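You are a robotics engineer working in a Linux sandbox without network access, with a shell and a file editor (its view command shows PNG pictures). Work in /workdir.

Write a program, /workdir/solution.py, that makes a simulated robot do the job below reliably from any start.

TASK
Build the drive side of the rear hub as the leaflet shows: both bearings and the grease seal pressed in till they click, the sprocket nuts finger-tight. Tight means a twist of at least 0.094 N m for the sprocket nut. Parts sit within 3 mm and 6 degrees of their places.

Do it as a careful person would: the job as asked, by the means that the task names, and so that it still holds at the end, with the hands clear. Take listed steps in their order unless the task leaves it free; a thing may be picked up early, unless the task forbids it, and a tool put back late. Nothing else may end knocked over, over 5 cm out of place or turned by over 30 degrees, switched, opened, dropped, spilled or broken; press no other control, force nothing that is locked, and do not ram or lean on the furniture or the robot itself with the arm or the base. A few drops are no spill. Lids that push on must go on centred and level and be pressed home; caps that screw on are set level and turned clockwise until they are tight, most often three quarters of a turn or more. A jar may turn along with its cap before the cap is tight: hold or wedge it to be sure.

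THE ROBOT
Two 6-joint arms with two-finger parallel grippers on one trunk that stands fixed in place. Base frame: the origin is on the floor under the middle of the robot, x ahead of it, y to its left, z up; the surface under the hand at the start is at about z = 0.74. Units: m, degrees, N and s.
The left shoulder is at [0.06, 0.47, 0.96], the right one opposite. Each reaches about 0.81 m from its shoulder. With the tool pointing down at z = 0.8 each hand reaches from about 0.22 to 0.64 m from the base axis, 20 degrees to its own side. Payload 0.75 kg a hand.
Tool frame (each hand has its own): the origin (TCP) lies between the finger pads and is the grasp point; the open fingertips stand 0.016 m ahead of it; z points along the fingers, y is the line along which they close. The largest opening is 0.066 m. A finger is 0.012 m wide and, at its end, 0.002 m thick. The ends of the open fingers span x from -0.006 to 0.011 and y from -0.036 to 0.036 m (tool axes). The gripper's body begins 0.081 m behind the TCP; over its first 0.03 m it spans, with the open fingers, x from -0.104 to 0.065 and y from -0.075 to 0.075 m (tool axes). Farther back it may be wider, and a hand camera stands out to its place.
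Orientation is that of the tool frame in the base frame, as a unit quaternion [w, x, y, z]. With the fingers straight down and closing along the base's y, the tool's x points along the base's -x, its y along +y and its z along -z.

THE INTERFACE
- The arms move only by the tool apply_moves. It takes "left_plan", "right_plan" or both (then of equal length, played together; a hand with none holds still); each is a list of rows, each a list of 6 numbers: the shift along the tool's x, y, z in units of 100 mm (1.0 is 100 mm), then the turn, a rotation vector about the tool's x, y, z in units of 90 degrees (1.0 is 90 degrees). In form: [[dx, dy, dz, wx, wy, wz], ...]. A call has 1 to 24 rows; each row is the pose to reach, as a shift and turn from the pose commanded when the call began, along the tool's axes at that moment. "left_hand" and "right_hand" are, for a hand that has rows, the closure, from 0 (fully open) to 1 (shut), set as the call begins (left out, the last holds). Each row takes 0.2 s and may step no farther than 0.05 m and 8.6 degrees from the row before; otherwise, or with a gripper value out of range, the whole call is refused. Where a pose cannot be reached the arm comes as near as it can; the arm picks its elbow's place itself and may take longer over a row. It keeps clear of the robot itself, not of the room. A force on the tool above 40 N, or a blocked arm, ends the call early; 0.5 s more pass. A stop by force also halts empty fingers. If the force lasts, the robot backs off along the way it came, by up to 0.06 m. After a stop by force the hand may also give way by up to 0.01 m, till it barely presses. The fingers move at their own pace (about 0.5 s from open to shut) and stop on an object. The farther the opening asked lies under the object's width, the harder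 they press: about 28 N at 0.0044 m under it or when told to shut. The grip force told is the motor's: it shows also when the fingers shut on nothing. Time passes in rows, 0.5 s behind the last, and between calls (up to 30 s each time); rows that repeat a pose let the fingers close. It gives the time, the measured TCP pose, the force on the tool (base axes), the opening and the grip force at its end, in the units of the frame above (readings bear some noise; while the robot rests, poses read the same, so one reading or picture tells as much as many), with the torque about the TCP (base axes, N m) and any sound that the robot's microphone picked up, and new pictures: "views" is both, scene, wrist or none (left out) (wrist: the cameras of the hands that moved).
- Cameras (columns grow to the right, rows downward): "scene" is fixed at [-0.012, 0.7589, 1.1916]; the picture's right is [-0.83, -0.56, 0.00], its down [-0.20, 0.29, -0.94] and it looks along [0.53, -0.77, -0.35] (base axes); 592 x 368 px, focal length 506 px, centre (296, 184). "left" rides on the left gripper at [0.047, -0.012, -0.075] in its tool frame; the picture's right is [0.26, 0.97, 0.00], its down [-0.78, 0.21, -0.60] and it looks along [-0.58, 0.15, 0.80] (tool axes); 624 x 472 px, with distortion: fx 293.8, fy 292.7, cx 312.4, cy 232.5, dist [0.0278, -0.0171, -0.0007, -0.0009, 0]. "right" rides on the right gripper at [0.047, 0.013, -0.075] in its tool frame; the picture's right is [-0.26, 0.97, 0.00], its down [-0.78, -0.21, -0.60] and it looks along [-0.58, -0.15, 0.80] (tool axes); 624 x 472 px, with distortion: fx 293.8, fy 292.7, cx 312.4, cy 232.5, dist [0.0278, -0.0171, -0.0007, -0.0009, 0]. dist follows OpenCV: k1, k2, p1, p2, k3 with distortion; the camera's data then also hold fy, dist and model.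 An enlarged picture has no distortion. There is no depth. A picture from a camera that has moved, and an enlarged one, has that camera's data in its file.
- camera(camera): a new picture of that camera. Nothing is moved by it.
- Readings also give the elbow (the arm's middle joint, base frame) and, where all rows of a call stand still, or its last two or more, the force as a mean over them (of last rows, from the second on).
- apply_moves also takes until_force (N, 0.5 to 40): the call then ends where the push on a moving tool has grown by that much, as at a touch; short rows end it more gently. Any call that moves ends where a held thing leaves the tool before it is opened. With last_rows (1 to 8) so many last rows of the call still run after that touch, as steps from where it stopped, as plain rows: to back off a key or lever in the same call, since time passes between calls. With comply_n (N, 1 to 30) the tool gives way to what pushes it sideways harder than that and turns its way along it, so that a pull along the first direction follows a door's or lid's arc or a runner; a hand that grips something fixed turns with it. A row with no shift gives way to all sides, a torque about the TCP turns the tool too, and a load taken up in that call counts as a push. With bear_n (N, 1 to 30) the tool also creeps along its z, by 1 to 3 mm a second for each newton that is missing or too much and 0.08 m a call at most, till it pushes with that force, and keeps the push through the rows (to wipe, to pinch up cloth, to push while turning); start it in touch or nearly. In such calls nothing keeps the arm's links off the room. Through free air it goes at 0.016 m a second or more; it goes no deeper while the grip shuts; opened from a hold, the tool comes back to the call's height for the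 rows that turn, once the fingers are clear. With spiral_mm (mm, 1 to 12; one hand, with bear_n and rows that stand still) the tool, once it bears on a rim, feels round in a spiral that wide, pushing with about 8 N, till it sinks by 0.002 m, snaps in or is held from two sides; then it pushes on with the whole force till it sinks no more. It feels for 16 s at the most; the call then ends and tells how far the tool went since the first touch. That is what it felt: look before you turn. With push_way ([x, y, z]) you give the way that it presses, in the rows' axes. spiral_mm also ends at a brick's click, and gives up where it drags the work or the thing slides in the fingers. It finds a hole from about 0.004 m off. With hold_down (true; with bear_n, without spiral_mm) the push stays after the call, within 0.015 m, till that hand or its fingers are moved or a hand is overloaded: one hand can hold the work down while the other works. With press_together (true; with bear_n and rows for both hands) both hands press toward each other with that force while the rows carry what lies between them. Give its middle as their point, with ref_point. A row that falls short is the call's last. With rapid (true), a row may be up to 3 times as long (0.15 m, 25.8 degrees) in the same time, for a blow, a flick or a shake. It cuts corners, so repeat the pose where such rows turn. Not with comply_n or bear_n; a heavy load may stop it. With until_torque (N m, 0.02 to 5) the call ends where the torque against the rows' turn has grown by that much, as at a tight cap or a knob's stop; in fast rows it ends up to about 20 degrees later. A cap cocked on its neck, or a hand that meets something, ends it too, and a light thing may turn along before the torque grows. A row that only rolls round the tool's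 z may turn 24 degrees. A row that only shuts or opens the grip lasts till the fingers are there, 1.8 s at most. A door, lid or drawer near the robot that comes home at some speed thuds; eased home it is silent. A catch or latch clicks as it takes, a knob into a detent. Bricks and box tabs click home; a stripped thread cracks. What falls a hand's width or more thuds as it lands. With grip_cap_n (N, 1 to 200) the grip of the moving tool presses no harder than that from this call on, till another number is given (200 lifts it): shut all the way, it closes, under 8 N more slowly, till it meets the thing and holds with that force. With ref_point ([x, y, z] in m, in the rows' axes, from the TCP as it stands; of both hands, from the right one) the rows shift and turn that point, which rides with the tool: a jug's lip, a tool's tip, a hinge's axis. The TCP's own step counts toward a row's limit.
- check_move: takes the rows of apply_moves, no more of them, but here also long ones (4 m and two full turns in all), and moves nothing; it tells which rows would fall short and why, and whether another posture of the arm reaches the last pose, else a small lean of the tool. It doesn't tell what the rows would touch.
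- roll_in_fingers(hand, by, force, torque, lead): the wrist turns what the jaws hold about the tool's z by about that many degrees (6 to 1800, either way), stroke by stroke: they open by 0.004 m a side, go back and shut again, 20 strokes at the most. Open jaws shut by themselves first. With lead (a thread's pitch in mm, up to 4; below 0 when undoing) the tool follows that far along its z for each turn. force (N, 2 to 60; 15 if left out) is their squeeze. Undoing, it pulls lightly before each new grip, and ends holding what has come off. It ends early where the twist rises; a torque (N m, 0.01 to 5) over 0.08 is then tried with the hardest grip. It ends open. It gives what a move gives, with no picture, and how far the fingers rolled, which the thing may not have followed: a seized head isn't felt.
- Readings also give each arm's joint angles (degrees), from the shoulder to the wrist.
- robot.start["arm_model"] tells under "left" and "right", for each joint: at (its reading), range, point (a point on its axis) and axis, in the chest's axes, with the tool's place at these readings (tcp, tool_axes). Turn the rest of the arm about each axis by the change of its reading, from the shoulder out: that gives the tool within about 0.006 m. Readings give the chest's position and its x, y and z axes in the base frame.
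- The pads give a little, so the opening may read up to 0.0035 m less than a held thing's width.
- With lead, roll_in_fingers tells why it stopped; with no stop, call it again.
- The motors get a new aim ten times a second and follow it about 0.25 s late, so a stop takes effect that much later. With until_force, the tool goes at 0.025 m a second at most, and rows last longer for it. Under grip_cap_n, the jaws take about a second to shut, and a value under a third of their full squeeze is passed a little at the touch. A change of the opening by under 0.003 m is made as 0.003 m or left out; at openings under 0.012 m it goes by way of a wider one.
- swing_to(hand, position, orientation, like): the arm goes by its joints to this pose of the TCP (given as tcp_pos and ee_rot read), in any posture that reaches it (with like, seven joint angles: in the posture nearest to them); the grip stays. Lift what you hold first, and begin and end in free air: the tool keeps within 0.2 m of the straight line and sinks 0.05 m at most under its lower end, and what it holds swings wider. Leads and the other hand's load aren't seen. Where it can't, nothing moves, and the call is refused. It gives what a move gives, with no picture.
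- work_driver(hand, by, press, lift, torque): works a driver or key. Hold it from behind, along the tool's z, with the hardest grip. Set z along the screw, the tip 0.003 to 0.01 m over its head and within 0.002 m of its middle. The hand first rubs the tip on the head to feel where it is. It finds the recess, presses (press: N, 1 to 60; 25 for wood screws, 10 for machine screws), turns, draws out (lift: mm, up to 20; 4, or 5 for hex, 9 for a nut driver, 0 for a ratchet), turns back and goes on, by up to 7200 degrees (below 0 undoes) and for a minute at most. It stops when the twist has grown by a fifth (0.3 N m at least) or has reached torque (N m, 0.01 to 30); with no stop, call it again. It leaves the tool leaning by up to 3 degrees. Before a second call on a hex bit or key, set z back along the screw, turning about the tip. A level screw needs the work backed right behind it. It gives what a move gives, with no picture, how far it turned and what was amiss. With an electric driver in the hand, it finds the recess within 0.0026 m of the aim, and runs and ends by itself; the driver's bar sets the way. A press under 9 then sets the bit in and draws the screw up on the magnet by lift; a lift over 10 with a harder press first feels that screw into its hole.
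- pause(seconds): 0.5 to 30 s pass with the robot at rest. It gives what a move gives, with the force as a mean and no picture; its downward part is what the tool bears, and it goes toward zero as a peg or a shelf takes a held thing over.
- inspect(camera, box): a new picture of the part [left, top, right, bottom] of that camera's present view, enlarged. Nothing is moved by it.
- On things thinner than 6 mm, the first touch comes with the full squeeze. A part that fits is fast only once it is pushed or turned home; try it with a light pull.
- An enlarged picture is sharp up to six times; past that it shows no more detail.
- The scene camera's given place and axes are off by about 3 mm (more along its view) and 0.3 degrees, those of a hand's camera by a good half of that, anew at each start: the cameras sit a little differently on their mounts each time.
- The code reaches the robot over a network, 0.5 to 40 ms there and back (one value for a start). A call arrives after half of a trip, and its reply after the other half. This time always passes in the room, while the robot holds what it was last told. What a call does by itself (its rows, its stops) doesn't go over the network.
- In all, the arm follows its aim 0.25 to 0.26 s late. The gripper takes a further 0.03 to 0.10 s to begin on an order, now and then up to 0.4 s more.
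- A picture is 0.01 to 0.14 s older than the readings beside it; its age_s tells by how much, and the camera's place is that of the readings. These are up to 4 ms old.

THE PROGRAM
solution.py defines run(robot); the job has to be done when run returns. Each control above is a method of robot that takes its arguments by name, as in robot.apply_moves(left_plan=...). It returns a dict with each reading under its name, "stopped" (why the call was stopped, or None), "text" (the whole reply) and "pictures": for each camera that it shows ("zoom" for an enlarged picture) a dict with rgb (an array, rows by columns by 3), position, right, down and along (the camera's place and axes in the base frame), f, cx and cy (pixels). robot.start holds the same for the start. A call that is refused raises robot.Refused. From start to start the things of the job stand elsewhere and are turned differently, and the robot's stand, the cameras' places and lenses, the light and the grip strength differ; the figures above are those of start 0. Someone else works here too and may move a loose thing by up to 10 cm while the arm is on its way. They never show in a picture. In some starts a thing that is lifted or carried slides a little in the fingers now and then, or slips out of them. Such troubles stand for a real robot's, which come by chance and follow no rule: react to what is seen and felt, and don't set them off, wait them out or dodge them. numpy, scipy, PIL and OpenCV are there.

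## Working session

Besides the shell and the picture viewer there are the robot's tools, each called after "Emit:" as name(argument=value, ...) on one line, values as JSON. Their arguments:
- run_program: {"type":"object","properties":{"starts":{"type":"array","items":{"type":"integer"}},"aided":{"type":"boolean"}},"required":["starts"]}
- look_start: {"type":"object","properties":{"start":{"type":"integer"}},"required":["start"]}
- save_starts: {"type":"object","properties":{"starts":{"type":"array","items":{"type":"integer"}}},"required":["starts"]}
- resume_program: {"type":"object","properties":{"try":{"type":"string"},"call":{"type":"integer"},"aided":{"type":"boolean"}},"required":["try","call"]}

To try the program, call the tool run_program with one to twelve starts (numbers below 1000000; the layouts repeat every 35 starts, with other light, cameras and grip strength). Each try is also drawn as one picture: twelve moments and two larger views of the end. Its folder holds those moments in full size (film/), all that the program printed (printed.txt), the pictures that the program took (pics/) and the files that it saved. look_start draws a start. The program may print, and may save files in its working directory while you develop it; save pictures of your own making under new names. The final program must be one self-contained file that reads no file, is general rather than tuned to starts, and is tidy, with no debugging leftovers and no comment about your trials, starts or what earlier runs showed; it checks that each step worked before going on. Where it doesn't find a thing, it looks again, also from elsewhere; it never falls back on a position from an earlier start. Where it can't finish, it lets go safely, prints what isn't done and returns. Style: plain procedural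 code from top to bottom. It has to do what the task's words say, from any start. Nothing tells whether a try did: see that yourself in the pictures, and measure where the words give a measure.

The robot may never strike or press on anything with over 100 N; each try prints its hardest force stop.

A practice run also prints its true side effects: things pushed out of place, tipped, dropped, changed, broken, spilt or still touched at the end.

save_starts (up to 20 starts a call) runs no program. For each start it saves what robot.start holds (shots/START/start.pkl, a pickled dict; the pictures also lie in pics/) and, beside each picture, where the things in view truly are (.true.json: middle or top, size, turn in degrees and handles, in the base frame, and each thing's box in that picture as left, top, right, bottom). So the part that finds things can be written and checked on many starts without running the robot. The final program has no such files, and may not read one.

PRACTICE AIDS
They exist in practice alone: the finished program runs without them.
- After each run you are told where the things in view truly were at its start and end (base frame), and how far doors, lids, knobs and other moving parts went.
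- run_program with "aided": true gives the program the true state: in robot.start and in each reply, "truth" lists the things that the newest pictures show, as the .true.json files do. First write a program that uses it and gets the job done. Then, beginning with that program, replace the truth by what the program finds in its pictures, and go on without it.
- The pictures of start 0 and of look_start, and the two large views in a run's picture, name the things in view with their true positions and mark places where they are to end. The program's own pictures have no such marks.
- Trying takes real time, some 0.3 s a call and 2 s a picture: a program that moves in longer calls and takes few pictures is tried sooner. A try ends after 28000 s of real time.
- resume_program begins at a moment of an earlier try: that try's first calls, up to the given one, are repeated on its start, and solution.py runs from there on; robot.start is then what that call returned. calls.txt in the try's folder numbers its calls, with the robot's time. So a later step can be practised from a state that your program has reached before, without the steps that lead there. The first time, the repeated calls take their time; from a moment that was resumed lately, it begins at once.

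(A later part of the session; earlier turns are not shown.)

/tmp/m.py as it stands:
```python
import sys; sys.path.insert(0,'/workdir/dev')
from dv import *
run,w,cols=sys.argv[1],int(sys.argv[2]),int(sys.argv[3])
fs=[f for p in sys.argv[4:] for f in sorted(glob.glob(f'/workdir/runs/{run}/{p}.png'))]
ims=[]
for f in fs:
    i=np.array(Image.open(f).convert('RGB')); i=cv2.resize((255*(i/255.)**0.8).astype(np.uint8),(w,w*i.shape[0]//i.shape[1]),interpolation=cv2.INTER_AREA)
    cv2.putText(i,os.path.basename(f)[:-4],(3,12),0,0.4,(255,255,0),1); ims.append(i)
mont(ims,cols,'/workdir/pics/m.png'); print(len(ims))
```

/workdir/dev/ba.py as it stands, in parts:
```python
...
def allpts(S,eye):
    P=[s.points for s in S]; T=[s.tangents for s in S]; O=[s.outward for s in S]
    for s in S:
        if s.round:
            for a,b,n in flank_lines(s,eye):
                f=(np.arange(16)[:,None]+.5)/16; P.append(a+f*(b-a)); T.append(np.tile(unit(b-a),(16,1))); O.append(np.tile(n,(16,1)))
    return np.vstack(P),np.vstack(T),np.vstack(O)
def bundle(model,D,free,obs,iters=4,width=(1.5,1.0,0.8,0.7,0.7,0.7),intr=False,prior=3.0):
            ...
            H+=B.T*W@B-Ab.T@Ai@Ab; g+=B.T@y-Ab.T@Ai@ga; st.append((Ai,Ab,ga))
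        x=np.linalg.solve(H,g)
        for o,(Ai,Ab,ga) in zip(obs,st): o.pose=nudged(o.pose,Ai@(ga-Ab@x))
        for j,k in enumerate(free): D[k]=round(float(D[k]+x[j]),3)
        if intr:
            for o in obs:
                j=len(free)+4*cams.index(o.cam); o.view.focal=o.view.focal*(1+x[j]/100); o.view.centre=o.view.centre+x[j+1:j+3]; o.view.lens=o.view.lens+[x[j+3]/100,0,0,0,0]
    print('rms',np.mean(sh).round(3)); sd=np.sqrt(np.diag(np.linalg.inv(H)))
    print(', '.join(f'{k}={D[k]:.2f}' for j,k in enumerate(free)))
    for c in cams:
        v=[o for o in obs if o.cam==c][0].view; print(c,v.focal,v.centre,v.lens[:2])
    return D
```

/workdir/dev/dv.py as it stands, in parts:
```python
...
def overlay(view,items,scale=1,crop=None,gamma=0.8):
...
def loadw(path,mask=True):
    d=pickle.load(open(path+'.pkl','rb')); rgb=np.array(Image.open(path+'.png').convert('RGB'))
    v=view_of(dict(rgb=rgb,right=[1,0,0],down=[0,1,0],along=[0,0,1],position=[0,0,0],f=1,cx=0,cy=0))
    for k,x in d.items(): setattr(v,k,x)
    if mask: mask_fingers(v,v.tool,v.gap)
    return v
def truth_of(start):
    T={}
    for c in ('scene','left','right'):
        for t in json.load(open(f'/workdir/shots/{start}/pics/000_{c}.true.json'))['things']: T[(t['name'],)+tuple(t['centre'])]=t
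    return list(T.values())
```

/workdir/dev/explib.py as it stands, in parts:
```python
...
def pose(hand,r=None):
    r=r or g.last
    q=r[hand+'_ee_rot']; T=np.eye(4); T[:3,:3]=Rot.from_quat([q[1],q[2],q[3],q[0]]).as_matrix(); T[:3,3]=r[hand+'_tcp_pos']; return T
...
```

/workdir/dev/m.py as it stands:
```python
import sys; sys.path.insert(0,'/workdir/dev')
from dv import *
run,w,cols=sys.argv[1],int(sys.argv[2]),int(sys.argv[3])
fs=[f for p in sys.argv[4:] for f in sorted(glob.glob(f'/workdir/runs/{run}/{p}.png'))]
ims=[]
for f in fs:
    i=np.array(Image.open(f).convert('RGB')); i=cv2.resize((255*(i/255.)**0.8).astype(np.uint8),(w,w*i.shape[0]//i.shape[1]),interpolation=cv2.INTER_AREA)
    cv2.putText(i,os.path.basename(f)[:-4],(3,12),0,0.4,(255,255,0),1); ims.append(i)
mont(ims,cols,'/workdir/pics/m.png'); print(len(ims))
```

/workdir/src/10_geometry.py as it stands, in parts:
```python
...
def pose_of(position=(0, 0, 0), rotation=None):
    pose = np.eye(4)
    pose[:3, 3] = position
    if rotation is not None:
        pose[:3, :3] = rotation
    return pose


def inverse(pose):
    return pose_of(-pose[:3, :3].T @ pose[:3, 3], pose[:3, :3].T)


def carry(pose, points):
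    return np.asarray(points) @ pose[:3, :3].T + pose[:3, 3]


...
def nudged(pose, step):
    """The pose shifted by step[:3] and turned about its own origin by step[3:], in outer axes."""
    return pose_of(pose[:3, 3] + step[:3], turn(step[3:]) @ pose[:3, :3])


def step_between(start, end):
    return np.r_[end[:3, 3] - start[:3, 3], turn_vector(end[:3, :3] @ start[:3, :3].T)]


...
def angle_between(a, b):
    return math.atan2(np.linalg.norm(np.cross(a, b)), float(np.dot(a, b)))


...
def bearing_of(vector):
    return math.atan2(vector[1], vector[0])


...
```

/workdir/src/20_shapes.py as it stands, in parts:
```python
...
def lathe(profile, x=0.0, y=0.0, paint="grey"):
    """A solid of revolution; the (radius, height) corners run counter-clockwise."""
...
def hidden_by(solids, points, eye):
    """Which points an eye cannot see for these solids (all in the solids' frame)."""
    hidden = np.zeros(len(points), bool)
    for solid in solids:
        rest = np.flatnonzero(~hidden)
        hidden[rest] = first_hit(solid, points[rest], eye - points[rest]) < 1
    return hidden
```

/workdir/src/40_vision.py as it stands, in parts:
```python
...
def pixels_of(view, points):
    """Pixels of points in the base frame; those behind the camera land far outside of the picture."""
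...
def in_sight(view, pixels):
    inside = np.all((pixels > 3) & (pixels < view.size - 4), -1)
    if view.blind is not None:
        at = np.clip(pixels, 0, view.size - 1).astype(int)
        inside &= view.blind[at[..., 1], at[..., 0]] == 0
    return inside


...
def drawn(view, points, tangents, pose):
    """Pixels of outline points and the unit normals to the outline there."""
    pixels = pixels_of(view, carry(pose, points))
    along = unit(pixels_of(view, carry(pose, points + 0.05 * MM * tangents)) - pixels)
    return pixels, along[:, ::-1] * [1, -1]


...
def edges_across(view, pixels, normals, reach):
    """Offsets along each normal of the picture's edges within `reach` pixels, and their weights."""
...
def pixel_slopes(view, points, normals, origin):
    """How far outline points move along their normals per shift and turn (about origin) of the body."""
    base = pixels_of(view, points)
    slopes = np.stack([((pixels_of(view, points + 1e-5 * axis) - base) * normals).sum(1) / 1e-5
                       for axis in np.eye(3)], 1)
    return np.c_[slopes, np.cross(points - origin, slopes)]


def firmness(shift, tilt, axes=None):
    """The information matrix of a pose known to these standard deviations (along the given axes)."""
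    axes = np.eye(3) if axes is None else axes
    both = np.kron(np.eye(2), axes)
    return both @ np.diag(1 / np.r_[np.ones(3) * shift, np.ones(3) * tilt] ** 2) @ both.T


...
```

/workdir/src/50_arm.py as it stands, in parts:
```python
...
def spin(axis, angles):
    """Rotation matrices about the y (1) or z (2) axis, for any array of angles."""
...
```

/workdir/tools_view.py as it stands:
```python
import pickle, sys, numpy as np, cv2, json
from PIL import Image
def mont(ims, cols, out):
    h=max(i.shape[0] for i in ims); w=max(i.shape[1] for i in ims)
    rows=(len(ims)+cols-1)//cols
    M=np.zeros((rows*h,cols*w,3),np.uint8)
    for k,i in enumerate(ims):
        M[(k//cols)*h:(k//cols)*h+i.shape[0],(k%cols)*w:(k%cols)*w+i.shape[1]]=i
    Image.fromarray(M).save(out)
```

View /workdir/pics/m.png

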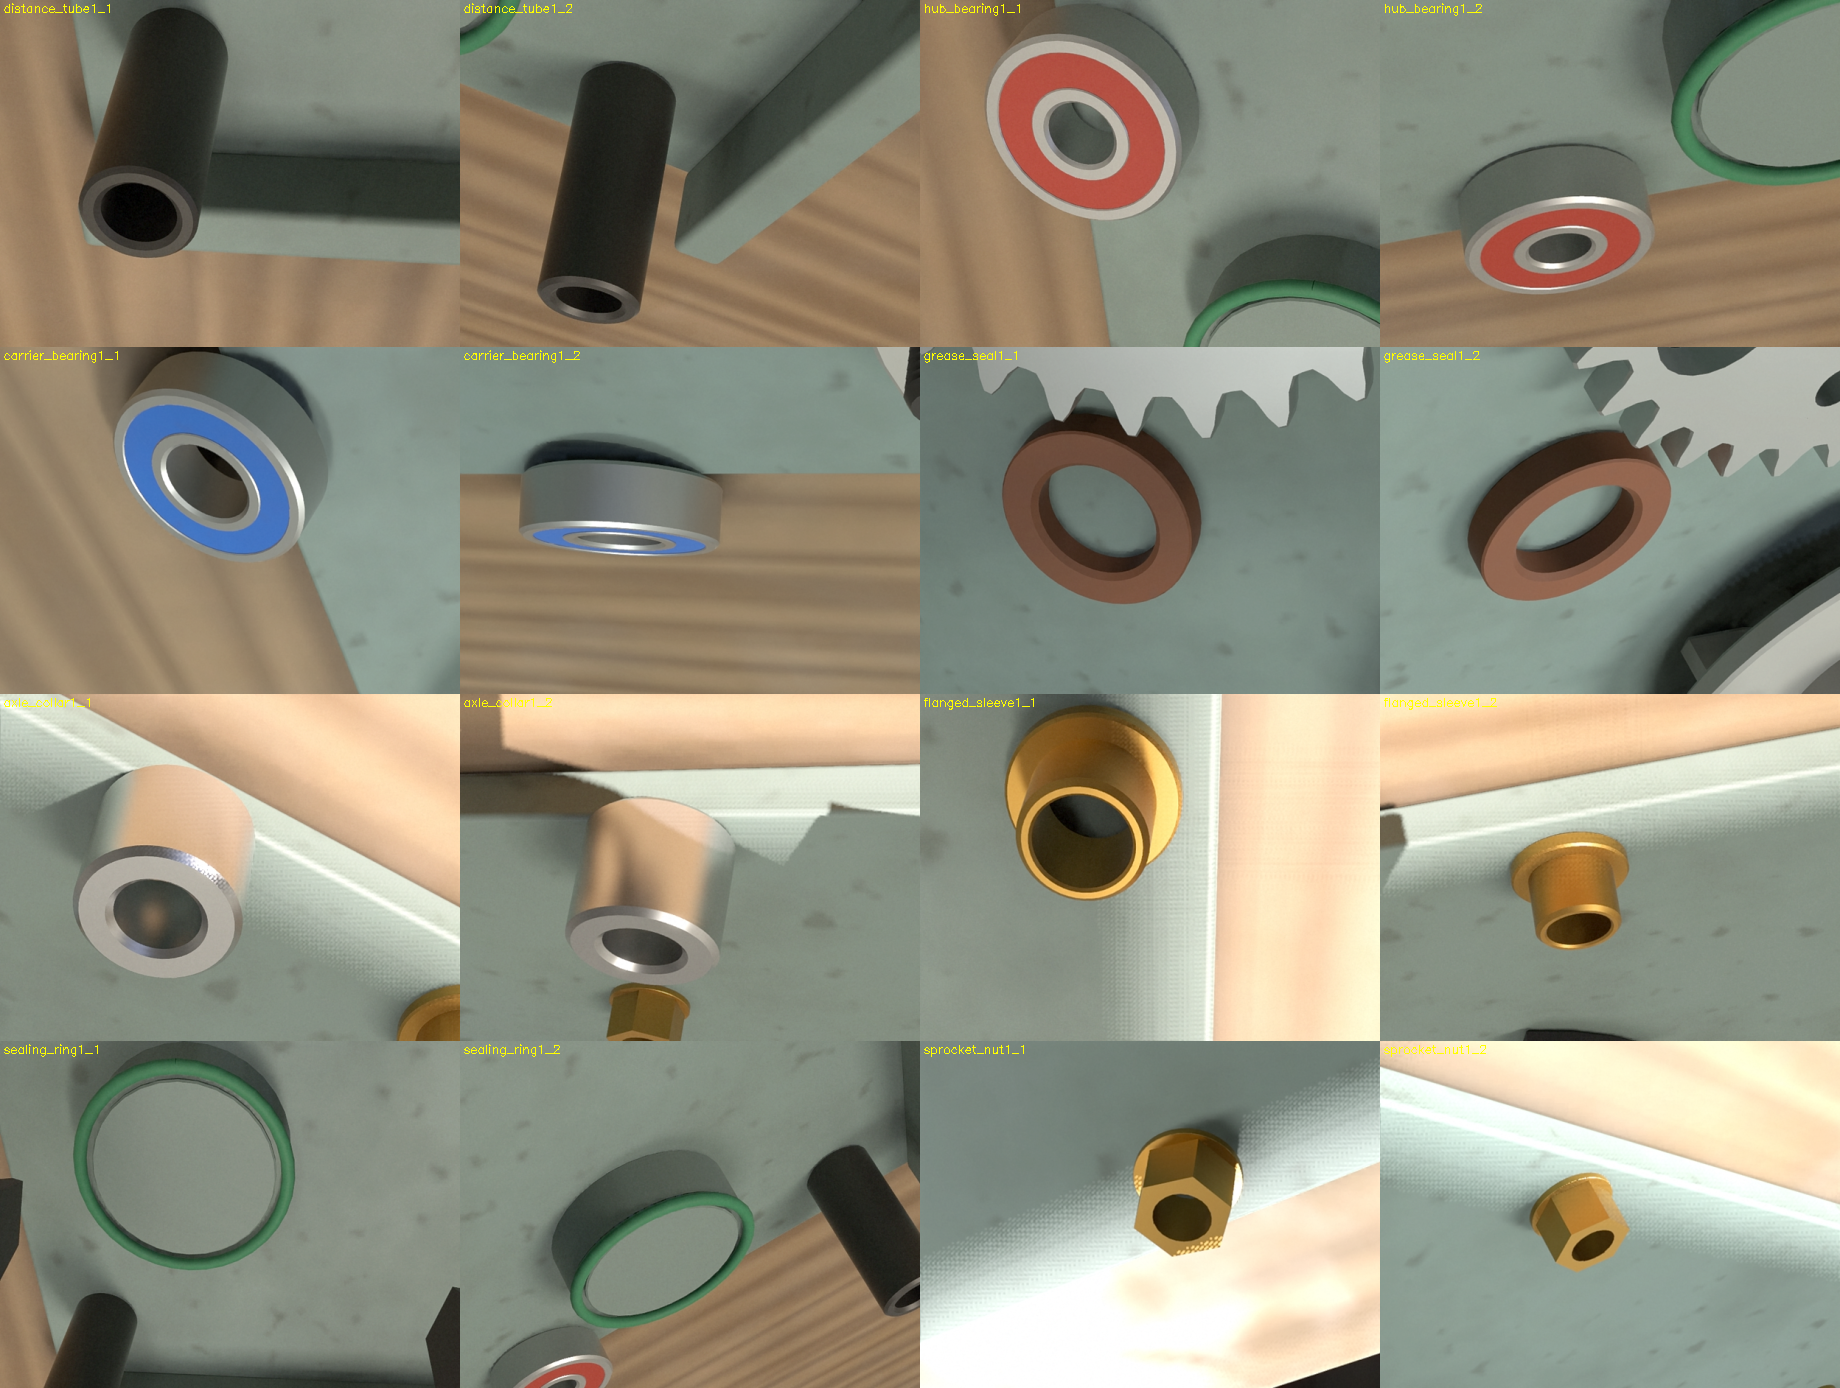

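```bash
cd /workdir && cat > dev/ba2.py <<'EOF'
from dv import *
from ba import allpts
WOB=firmness(0.5*MM,0.25*DEG)
def bundle2(model,D,free,obs,insts,iters=5,width=(2.0,1.5,1.0,0.8,0.7,0.7),prior=2.0,quiet=False):
    """obs: view,pose,inst,screens ; insts: name->SimpleNamespace(pose,firm,expected)"""
    D=dict(D); names=list(insts); nf=len(free); n=nf+6*len(names)
    for it in range(iters):
        w=width[min(it,len(width)-1)]
        S=model(D); Sd=[model({**D,k:D[k]+0.002}) for k in free]
        H=np.zeros((n,n)); H[:nf,:nf]=np.eye(nf)/prior**2; g=np.zeros(n); st=[]; sh=[]
        for i,k in enumerate(names):
            a=nf+6*i; I=insts[k]; H[a:a+6,a:a+6]+=I.firm; g[a:a+6]+=I.firm@step_between(I.pose,I.expected)
        for o in obs:
            v=o.view; eye=carry(inverse(o.pose),v.pose[:3,3]); P,T,O=allpts(S,eye)
            k=np.flatnonzero(in_sight(v,pixels_of(v,carry(o.pose,P)))); pr=P+0.15*MM*O
            k=k[~hidden_by(S,pr[k],eye)]
            for oth,tp in getattr(o,'screens',()):
                rel=inverse(tp)@o.pose; k=k[~hidden_by(oth,carry(rel,pr[k]),carry(rel,eye))]
            px,nr=drawn(v,P[k],T[k],o.pose); A=pixel_slopes(v,carry(o.pose,P[k]),nr,o.pose[:3,3])
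            B=np.zeros((len(k),n))
            for j,s in enumerate(Sd):
                Pj=allpts(s,eye)[0]
                if len(Pj)==len(P): B[:,j]=((pixels_of(v,carry(o.pose,Pj[k]))-px)*nr).sum(1)/0.002
            where,wt=edges_across(v,px,nr,int(3*w+1)); vote=wt*np.exp(-.5*(where/w)**2); vote/=vote.sum(1,keepdims=True)+0.15
            tr=0.2
            W=vote.sum(1)*tr; y=(vote*where).sum(1)*tr; sh.append(np.sqrt((vote*where**2).sum()/vote.sum()))
            a=nf+6*names.index(o.inst); r=step_between(o.pose,insts[o.inst].pose)
            Aa=A.T*W@A+WOB; Ab=A.T*W@B; Ab[:,a:a+6]-=WOB; ga=A.T@y+WOB@r; Ai=np.linalg.inv(Aa)
            H+=B.T*W@B-Ab.T@Ai@Ab; H[a:a+6,a:a+6]+=WOB; g+=B.T@y-Ab.T@Ai@ga; g[a:a+6]-=WOB@r; st.append((Ai,Ab,ga))
        x=np.linalg.solve(H,g)
        for o,(Ai,Ab,ga) in zip(obs,st): o.pose=nudged(o.pose,Ai@(ga-Ab@x))
        for j,k in enumerate(free): D[k]=round(float(D[k]+x[j]),3)
        for i,k in enumerate(names): insts[k].pose=nudged(insts[k].pose,x[nf+6*i:nf+6*i+6])
    if not quiet: print('rms %.2f'%np.mean(sh),', '.join(f'{k}={D[k]:.2f}' for k in free))
    return D
HUBT={0:(.53,0),5:(.58,0)}
def gather(name,model,D,height,starts=(0,5),run='015',upright=True,yaws=(0,),inst=(1,),screens=None,flip=False):
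    obs=[]; insts={}
    for s in starts:
      for ii in inst:
        fs=sorted(glob.glob(f'/workdir/runs/{run}_start{s}/{name}{ii}_*.png'))
        if not fs: continue
        vs=[loadw(f[:-4]) for f in fs]; hub=vs[0].hub
        c=vs[0].c-np.r_[HUBT[s],0.749]-[0,0,height*MM/2]; S=model(D); best=None
        for yaw in yaws:
          for fl in ((0,1) if flip else (0,)):
            p=hub@pose_of(c,spin(2,yaw*DEG))
            if fl: p=p@pose_of((0,0,height*MM),spin(1,math.pi))
            f=fit(vs[:1],S,p,firmness([.004,.004,.001],[5*DEG,5*DEG,10*DEG]),search=30,reaches=(9,7,4))
            f=fit(vs,S,f.pose,firmness(.004,[10*DEG,10*DEG,10*DEG]),reaches=(14,12,9,7,5))
            sc=np.mean([fit([v],S,f.pose,WOB/4,reaches=(5,3)).share for v in vs])
            if best is None or sc>best[0]: best=(sc,f.pose)
        key=(s,ii); insts[key]=SimpleNamespace(pose=best[1],expected=best[1],firm=firmness(0.02,0.3),hub=hub,c=c)
        for v in vs: obs.append(SimpleNamespace(view=v,pose=fit([v],S,best[1],WOB/9,search=8,reaches=(9,6,4,3)).pose,inst=key))
    return obs,insts
def show(model,D,obs,insts,w=460,cols=3,path='/workdir/pics/m.png',scale=1):
    ims=[overlay(o.view,[(model(D),o.pose)],scale=scale) for o in obs]
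    mont(ims,cols,path)
def tell(obs,insts):
    for k,I in insts.items():
        r=np.array([step_between(I.pose,o.pose) for o in obs if o.inst==k])
        rel=inverse(I.hub)@I.pose
        print('  ',k,'off truth',np.round((rel[:3,3]-I.c)/MM,1),'tilt %.1f'%(angle_between(rel[:3,2],UP)/DEG),'yaw %.1f'%(bearing_of(rel[:3,0])/DEG),'wobble',np.round(np.sqrt((r[:,:3]**2).sum(1).mean())/MM,2))
def ringp(D,extra=()):
    i,o,h,a,b=D['i'],D['o'],D['h'],D['ci'],D['co']
    return [(i+a,0),(o-b,0),(o,b),(o,h-b),(o-b,h)]+[(r,h) for r in extra]+[(i+a,h),(i,h-a),(i,a)]
EOF
cat > dev/fit1.py <<'EOF'
from ba2 import *
ring=lambda D:[lathe(ringp(D))]
brg=lambda D:[lathe(ringp(D,(D['r2'],D['r1'])))]
slv=lambda D:[lathe([(D['i']+D['ci'],0),(D['f']-.3,0),(D['f'],.3),(D['f'],D['t']),(D['o'],D['t']),(D['o'],D['h']-D['co']),(D['o']-D['co'],D['h']),(D['i']+D['ci'],D['h']),(D['i'],D['h']-D['ci']),(D['i'],D['ci'])])]
drv=lambda D:[lathe([(0,0),(D['o'],0),(D['o'],D['n']),(D['f'],D['n']),(D['f'],D['h']-D['co']),(D['f']-D['co'],D['h']),(0,D['h'])])]
jobs=dict(distance_tube=(ring,dict(i=6.4,o=10,h=47,ci=1,co=1)),hub_bearing=(brg,dict(i=6.2,o=18.5,h=12,ci=1,co=1,r1=9.3,r2=16.3)),
 carrier_bearing=(brg,dict(i=8.7,o=20,h=12,ci=1,co=1,r1=11.3,r2=17.6)),grease_seal=(ring,dict(i=12.2,o=20,h=8,ci=1.2,co=.7)),axle_collar=(ring,dict(i=6.4,o=12,h=20,ci=1,co=1)),
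 flanged_sleeve=(slv,dict(i=6.4,o=8.3,f=11.5,t=2,h=14,ci=.5,co=.6)),driver=(drv,dict(o=17.5,f=20,n=50,h=62,co=2)))
for name in sys.argv[1:] or jobs:
    model,D=jobs[name]
    obs,insts=gather(name,model,D,D['h']); print(name,end=' ')
    D=bundle2(model,D,list(D),obs,insts,iters=7); tell(obs,insts); show(model,D,obs,insts,path=f'/workdir/pics/b_{name}.png')
EOF
cd dev && time python3 fit1.py
```

```text
distance_tube rms 0.37 i=6.19, o=9.74, h=46.55, ci=1.02, co=0.77
   (0, 1) off truth [0.7 0.9 3.8] tilt 0.3 yaw 0.0 wobble 0.46
   (5, 1) off truth [ 0.6 -0.3  1.6] tilt 0.1 yaw -0.0 wobble 0.27
hub_bearing rms 0.75 i=6.42, o=18.50, h=11.81, ci=0.74, co=0.60, r1=9.36, r2=16.31
   (0, 1) off truth [ 1.6 -0.7 -6.2] tilt 7.6 yaw 0.3 wobble 0.45
   (5, 1) off truth [-1.1 -0.6 -0.4] tilt 20.5 yaw 0.3 wobble 0.54
carrier_bearing rms 0.41 i=8.54, o=20.04, h=12.07, ci=0.71, co=0.81, r1=11.21, r2=17.37
   (0, 1) off truth [-3.4 -0.5 -0.2] tilt 21.9 yaw -0.5 wobble 0.22
   (5, 1) off truth [-0.3  0.3 -1. ] tilt 0.1 yaw 0.0 wobble 0.21
grease_seal rms 0.37 i=12.45, o=19.99, h=7.76, ci=1.22, co=0.39
   (0, 1) off truth [-1.5 -0.1 -0.4] tilt 0.0 yaw 0.0 wobble 0.2
   (5, 1) off truth [-0.7  0.2 -1.3] tilt 0.2 yaw 0.0 wobble 0.15
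axle_collar rms 0.55 i=6.19, o=11.91, h=19.91, ci=1.01, co=0.99
   (0, 1) off truth [-0.4  0.2  1.6] tilt 0.4 yaw -0.0 wobble 0.32
   (5, 1) off truth [-3.4  0.3  0.4] tilt 2.3 yaw 0.0 wobble 0.67
flanged_sleeve rms 0.43 i=6.25, o=8.29, f=11.50, t=2.56, h=14.52, ci=0.39, co=0.78
   (0, 1) off truth [0.4 0.3 0.7] tilt 0.4 yaw -0.0 wobble 0.32
   (5, 1) off truth [-0.3  0.6  0.9] tilt 0.2 yaw -0.1 wobble 0.23
driver rms 0.57 o=17.91, f=20.89, n=50.86, h=61.86, co=1.97
   (0, 1) off truth [-9.6  9.3  2.1] tilt 0.7 yaw 0.3 wobble 0.41
   (5, 1) off truth [ 3.5  0.6 -0.5] tilt 0.5 yaw -2.4 wobble 0.33
real	0m13.114s
user	0m13.221s
sys	0m0.095s
```

```bash
cd /workdir && python3 -c "
import sys; sys.path.insert(0,'dev')
from dv import *
ims=[np.array(Image.open(f'pics/b_{n}.png').convert('RGB')) for n in ('distance_tube','hub_bearing')]
Image.fromarray(np.vstack(ims)).save('pics/m.png')
for s in (0,5):
  for t in truth_of(s): print(s,t['name'],t['centre'],t['size'],t.get('turn'), {k:v for k,v in t.items() if k not in('name','centre','size','turn','box')})
"
```

```text
0 distance tube [0.63, 0.356, 0.772] [0.02, 0.02, 0.047] None {'yaw': -63.0, 'tilt': 0, 'foot_top_z': [0.749, 0.796]}
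0 sealing ring [0.6, 0.3, 0.765] [0.053, 0.053, 0.003] None {'yaw': -90.0, 'tilt': 0, 'foot_top_z': [0.763, 0.766]}
0 cush rubber [0.46, 0.147, 0.759] [0.028, 0.076, 0.02] None {'yaw': 121.0, 'tilt': 0, 'foot_top_z': [0.749, 0.769]}
0 cush rubber [0.473, 0.337, 0.759] [0.028, 0.076, 0.02] None {'yaw': -98.0, 'tilt': 0, 'foot_top_z': [0.749, 0.769]}
0 cush rubber [0.503, 0.24, 0.759] [0.028, 0.076, 0.02] None {'yaw': 101.0, 'tilt': 0, 'foot_top_z': [0.749, 0.769]}
0 cush rubber [0.393, 0.245, 0.759] [0.028, 0.076, 0.02] None {'yaw': 92.0, 'tilt': 0, 'foot_top_z': [0.749, 0.769]}
0 flanged sleeve [0.356, 0.146, 0.756] [0.023, 0.023, 0.014] None {'yaw': -144.0, 'tilt': 0, 'foot_top_z': [0.749, 0.763]}
0 sprocket carrier [0.575, -0.185, 0.769] [0.125, 0.125, 0.04] None {'yaw': -90.0, 'tilt': 0, 'foot_top_z': [0.749, 0.789]}
0 axle collar [0.346, 0.085, 0.759] [0.024, 0.024, 0.02] None {'yaw': 138.0, 'tilt': 0, 'foot_top_z': [0.749, 0.769]}
0 rear sprocket [0.423, -0.27, 0.762] [0.143, 0.143, 0.006] None {'yaw': -90.0, 'tilt': 0, 'foot_top_z': [0.759, 0.765]}
0 hub bearing [0.643, 0.251, 0.755] [0.037, 0.037, 0.012] None {'yaw': 49.0, 'tilt': 0, 'foot_top_z': [0.749, 0.761]}
0 carrier bearing [0.657, -0.305, 0.753] [0.04, 0.04, 0.012] None {'yaw': -119.0, 'tilt': 22, 'foot_top_z': [0.737, 0.768]}
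0 grease seal [0.517, -0.301, 0.753] [0.04, 0.04, 0.008] None {'yaw': 2.0, 'tilt': 0, 'foot_top_z': [0.749, 0.756]}
0 sprocket nut [0.404, 0.067, 0.754] [0.013, 0.015, 0.01] None {'yaw': -90.0, 'tilt': 0, 'foot_top_z': [0.749, 0.759]}
0 sprocket nut [0.351, -0.093, 0.754] [0.013, 0.015, 0.01] None {'yaw': -132.0, 'tilt': 0, 'foot_top_z': [0.749, 0.759]}
0 sprocket nut [0.561, 0.16, 0.754] [0.013, 0.015, 0.01] None {'yaw': -86.0, 'tilt': 0, 'foot_top_z': [0.749, 0.759]}
5 distance tube [0.638, 0.154, 0.772] [0.02, 0.02, 0.047] None {'yaw': -176.0, 'tilt': 0, 'foot_top_z': [0.749, 0.796]}
5 sealing ring [0.65, 0.3, 0.765] [0.053, 0.053, 0.003] None {'yaw': -90.0, 'tilt': 0, 'foot_top_z': [0.763, 0.766]}
5 cush rubber [0.504, 0.162, 0.759] [0.028, 0.076, 0.02] None {'yaw': -27.0, 'tilt': 0, 'foot_top_z': [0.749, 0.769]}
5 cush rubber [0.47, -0.119, 0.759] [0.028, 0.076, 0.02] None {'yaw': 91.0, 'tilt': 0, 'foot_top_z': [0.749, 0.769]}
5 cush rubber [0.551, 0.325, 0.759] [0.028, 0.076, 0.02] None {'yaw': 139.0, 'tilt': 0, 'foot_top_z': [0.749, 0.769]}
5 cush rubber [0.381, 0.268, 0.756] [0.028, 0.076, 0.02] None {'yaw': -7.0, 'tilt': 26, 'foot_top_z': [0.739, 0.772]}
5 flanged sleeve [0.455, -0.034, 0.756] [0.023, 0.023, 0.014] None {'yaw': -157.0, 'tilt': 0, 'foot_top_z': [0.749, 0.763]}
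5 sprocket carrier [0.644, -0.193, 0.769] [0.125, 0.125, 0.04] None {'yaw': 29.0, 'tilt': 0, 'foot_top_z': [0.749, 0.789]}
5 axle collar [0.379, 0.063, 0.754] [0.024, 0.024, 0.02] None {'yaw': -83.0, 'tilt': 30, 'foot_top_z': [0.739, 0.77]}
5 rear sprocket [0.473, -0.27, 0.762] [0.143, 0.143, 0.006] None {'yaw': -90.0, 'tilt': 0, 'foot_top_z': [0.759, 0.765]}
5 hub bearing [0.706, 0.27, 0.753] [0.037, 0.037, 0.012] None {'yaw': 62.0, 'tilt': 25, 'foot_top_z': [0.737, 0.769]}
5 carrier bearing [0.66, -0.315, 0.755] [0.04, 0.04, 0.012] None {'yaw': -90.0, 'tilt': 0, 'foot_top_z': [0.749, 0.761]}
5 grease seal [0.557, -0.325, 0.753] [0.04, 0.04, 0.008] None {'yaw': 154.0, 'tilt': 0, 'foot_top_z': [0.749, 0.756]}
5 sprocket nut [0.67, 0.131, 0.754] [0.013, 0.015, 0.01] None {'yaw': -163.0, 'tilt': 0, 'foot_top_z': [0.749, 0.759]}
5 sprocket nut [0.453, 0.186, 0.754] [0.013, 0.015, 0.01] None {'yaw': -25.0, 'tilt': 0, 'foot_top_z': [0.749, 0.759]}
5 sprocket nut [0.393, 0.133, 0.754] [0.013, 0.015, 0.01] None {'yaw': 10.0, 'tilt': 0, 'foot_top_z': [0.749, 0.759]}
```

View /workdir/pics/m.png

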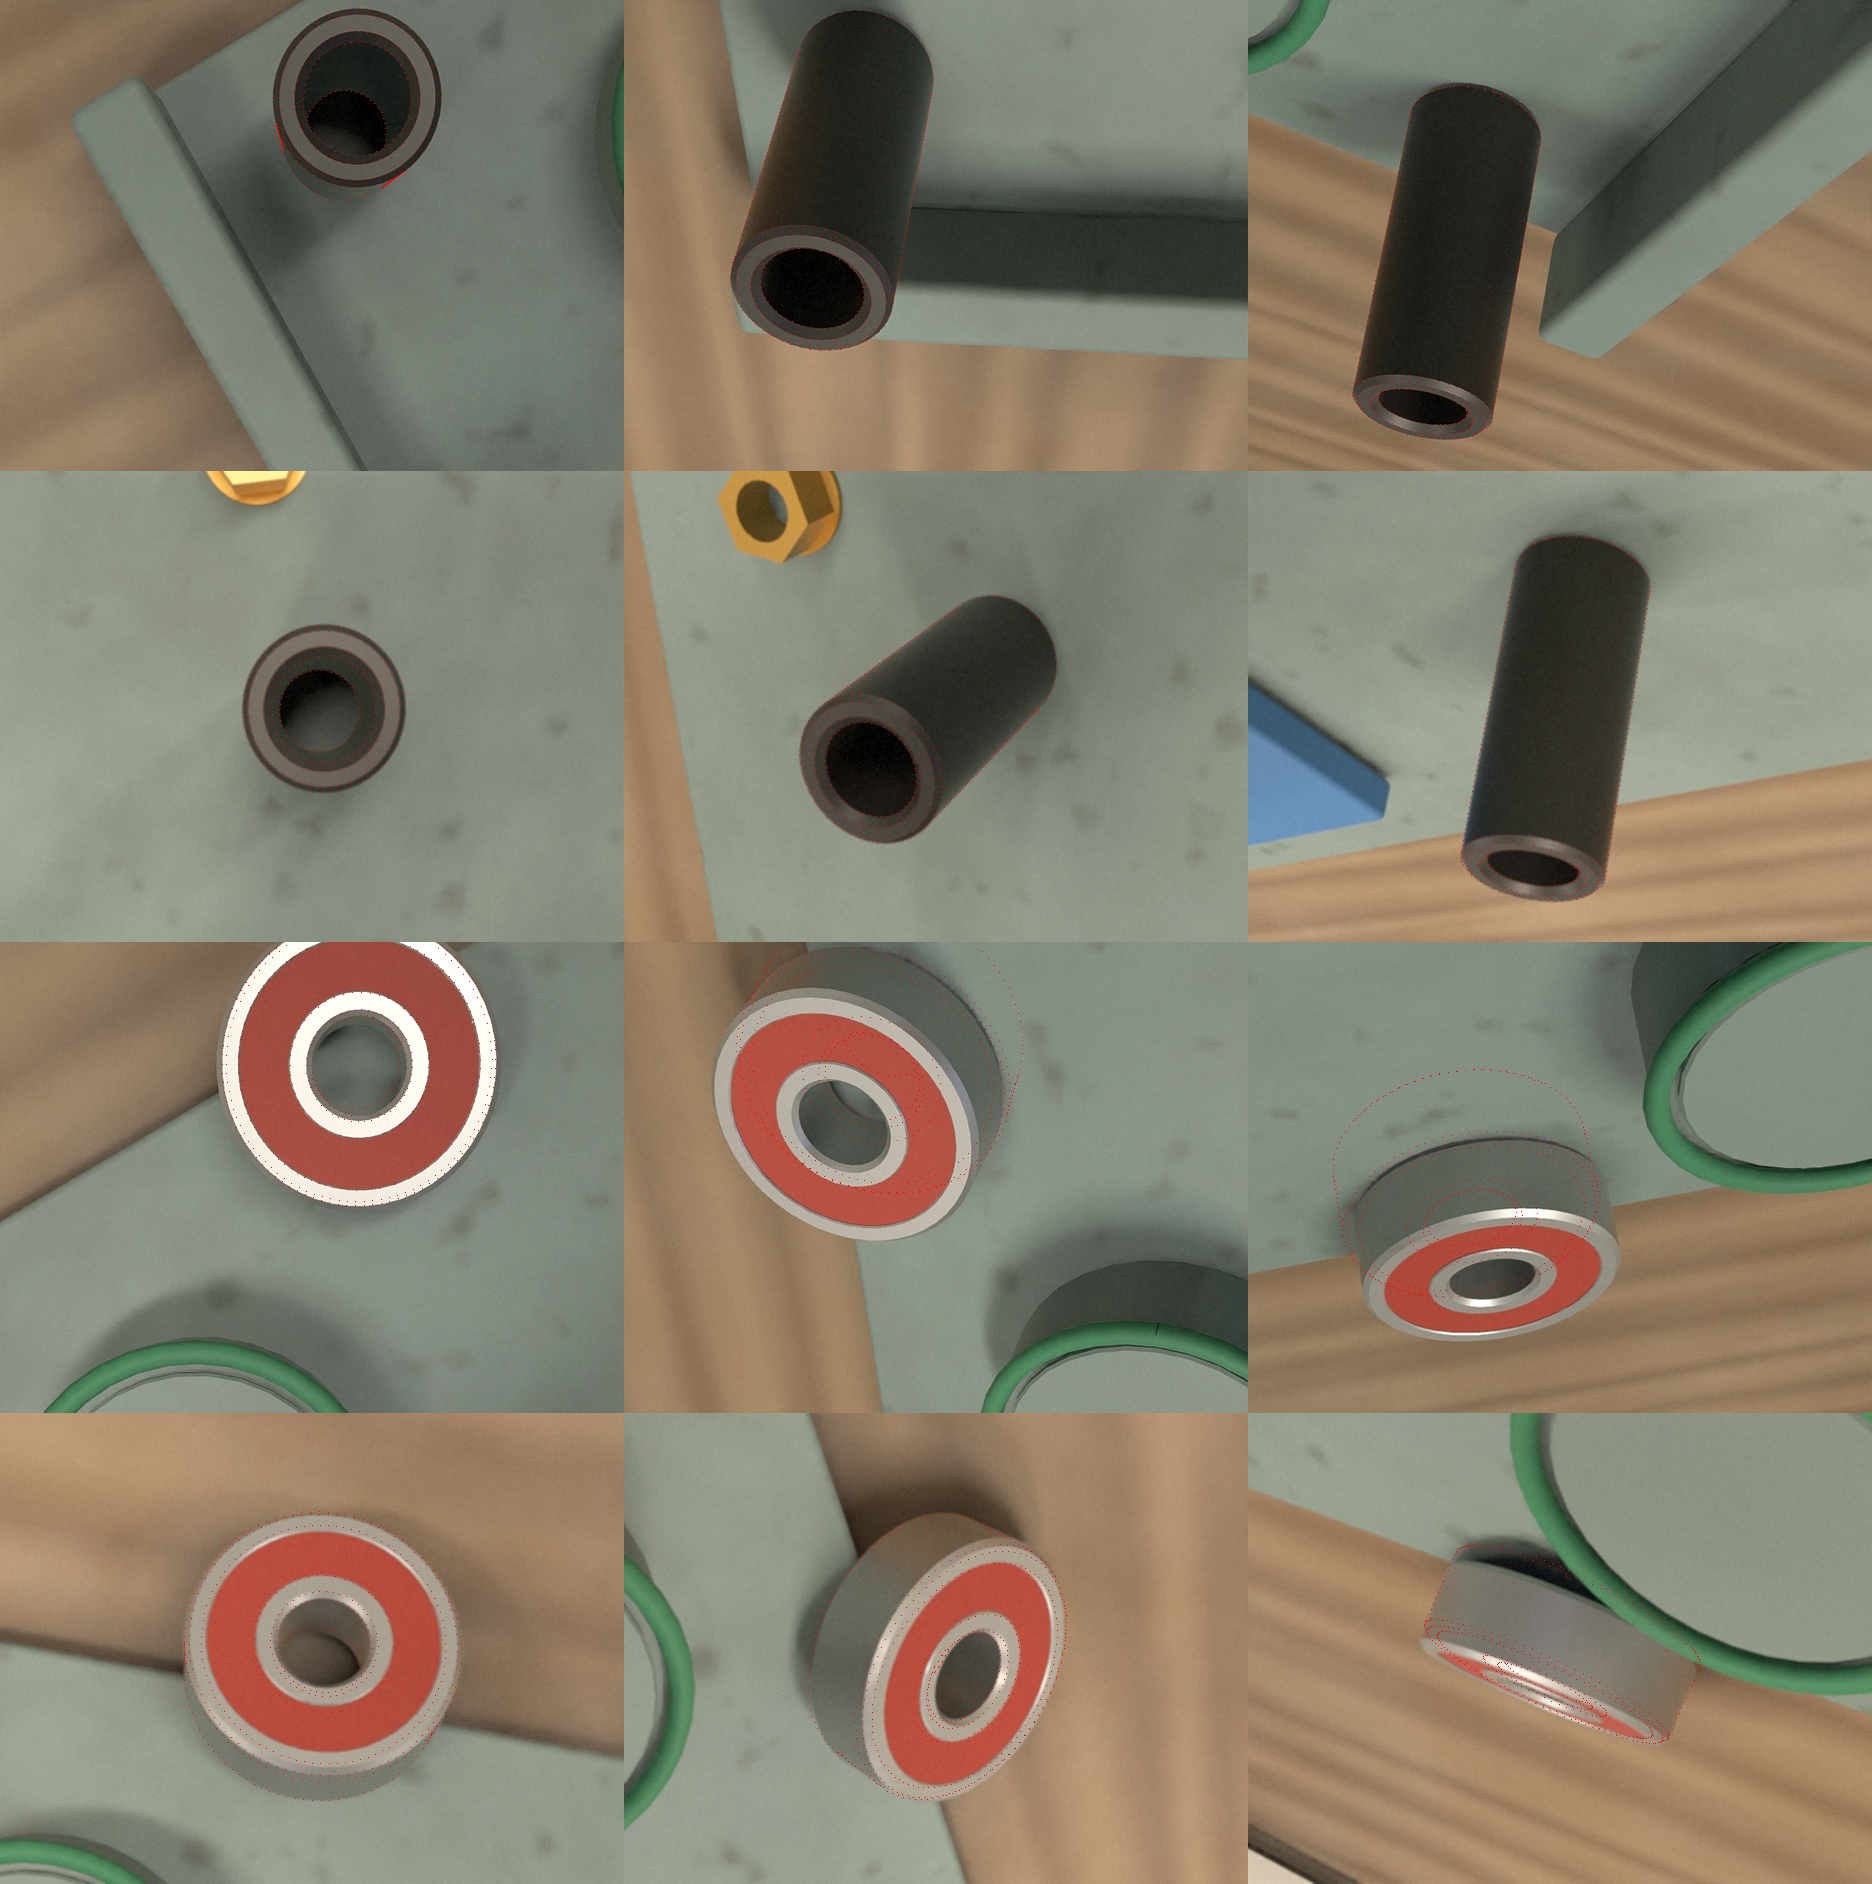

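```bash
cd /workdir && python3 - <<'EOF'
import re
s=open('dev/ba2.py').read()
a=s.index("def gather"); b=s.index("def show")
s=s[:a]+'''def gather(name,model,D,height,starts=(0,5),run='015',yaws=(0,),inst=(1,),tilts=(0,),flip=False,lift=0):
    obs=[]; insts={}
    for s in starts:
      for ii in inst:
        fs=sorted(glob.glob(f'/workdir/runs/{run}_start{s}/{name}{ii}_*.png'))
        if not fs: continue
        vs=[loadw(f[:-4]) for f in fs]; hub=vs[0].hub
        c=vs[0].c-np.r_[HUBT[s],0.749]; S=model(D); best=None
        T=[t for t in truth_of(s) if np.allclose(t['centre'],vs[0].c)]; tl=T[0]['tilt'] if T else 0
        for yaw in (yaws if yaws else [T[0]['yaw']]):
          for tilt in ((tl,-tl) if 3<tl<80 else (tl,)):
            p=hub@pose_of(c,spin(1,tilt*DEG)@spin(2,yaw*DEG))@pose_of((0,0,-height*MM/2))
            fs=[fit([v],S,p,firmness(.003,[2*DEG,2*DEG,6*DEG]),search=v.focal[0]*0.04,reaches=(7,5,4,3)) for v in vs]
            sc=np.mean([f.share for f in fs])
            if best is None or sc>best[0]: best=(sc,fs,p)
        key=(s,ii); p=best[2]
        for _ in range(2):
            F=[np.linalg.inv(np.linalg.inv(f.firm+firmness(.05,.5))+np.linalg.inv(WOB)) for f in best[1]]
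            p=nudged(p,np.linalg.solve(sum(F)+firmness(.02,.3),sum(W@step_between(p,f.pose) for W,f in zip(F,best[1]))))
        insts[key]=SimpleNamespace(pose=p,expected=p,firm=firmness(0.02,0.3),hub=hub,c=c,h=height)
        for v in vs: obs.append(SimpleNamespace(view=v,pose=fit([v],S,p,WOB/9,search=10,reaches=(6,4,3)).pose,inst=key))
    return obs,insts
'''+s[b:]
s=s.replace("(rel[:3,3]-I.c)","(carry(rel,[0,0,I.h*MM/2])-I.c)")
open('dev/ba2.py','w').write(s)
EOF
cd dev && time python3 fit1.py hub_bearing axle_collar distance_tube; cd ..; python3 dev/m.py 015_start0 620 3 'cush_rubber[12]_[012]'
```

```text
hub_bearing rms 0.52 i=6.09, o=18.45, h=12.15, ci=0.73, co=0.83, r1=8.98, r2=15.58
   (0, 1) off truth [0.4 0.7 2.6] tilt 0.5 yaw 0.5 wobble 0.5
   (5, 1) off truth [ 1.  -0.3  0.8] tilt 24.7 yaw -0.1 wobble 0.4
axle_collar rms 0.38 i=6.21, o=11.99, h=20.02, ci=1.03, co=1.01
   (0, 1) off truth [0.  0.1 0.9] tilt 0.3 yaw 0.6 wobble 0.52
   (5, 1) off truth [0.3 0.3 1.1] tilt 30.3 yaw -0.3 wobble 0.39
distance_tube rms 0.45 i=6.18, o=9.74, h=46.54, ci=1.02, co=0.77
   (0, 1) off truth [0.8 0.8 3.7] tilt 0.1 yaw -0.2 wobble 0.46
   (5, 1) off truth [ 0.6 -0.3  1.7] tilt 0.1 yaw -0.4 wobble 0.29
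6
real	0m6.101s
user	0m6.182s
sys	0m0.156s
```

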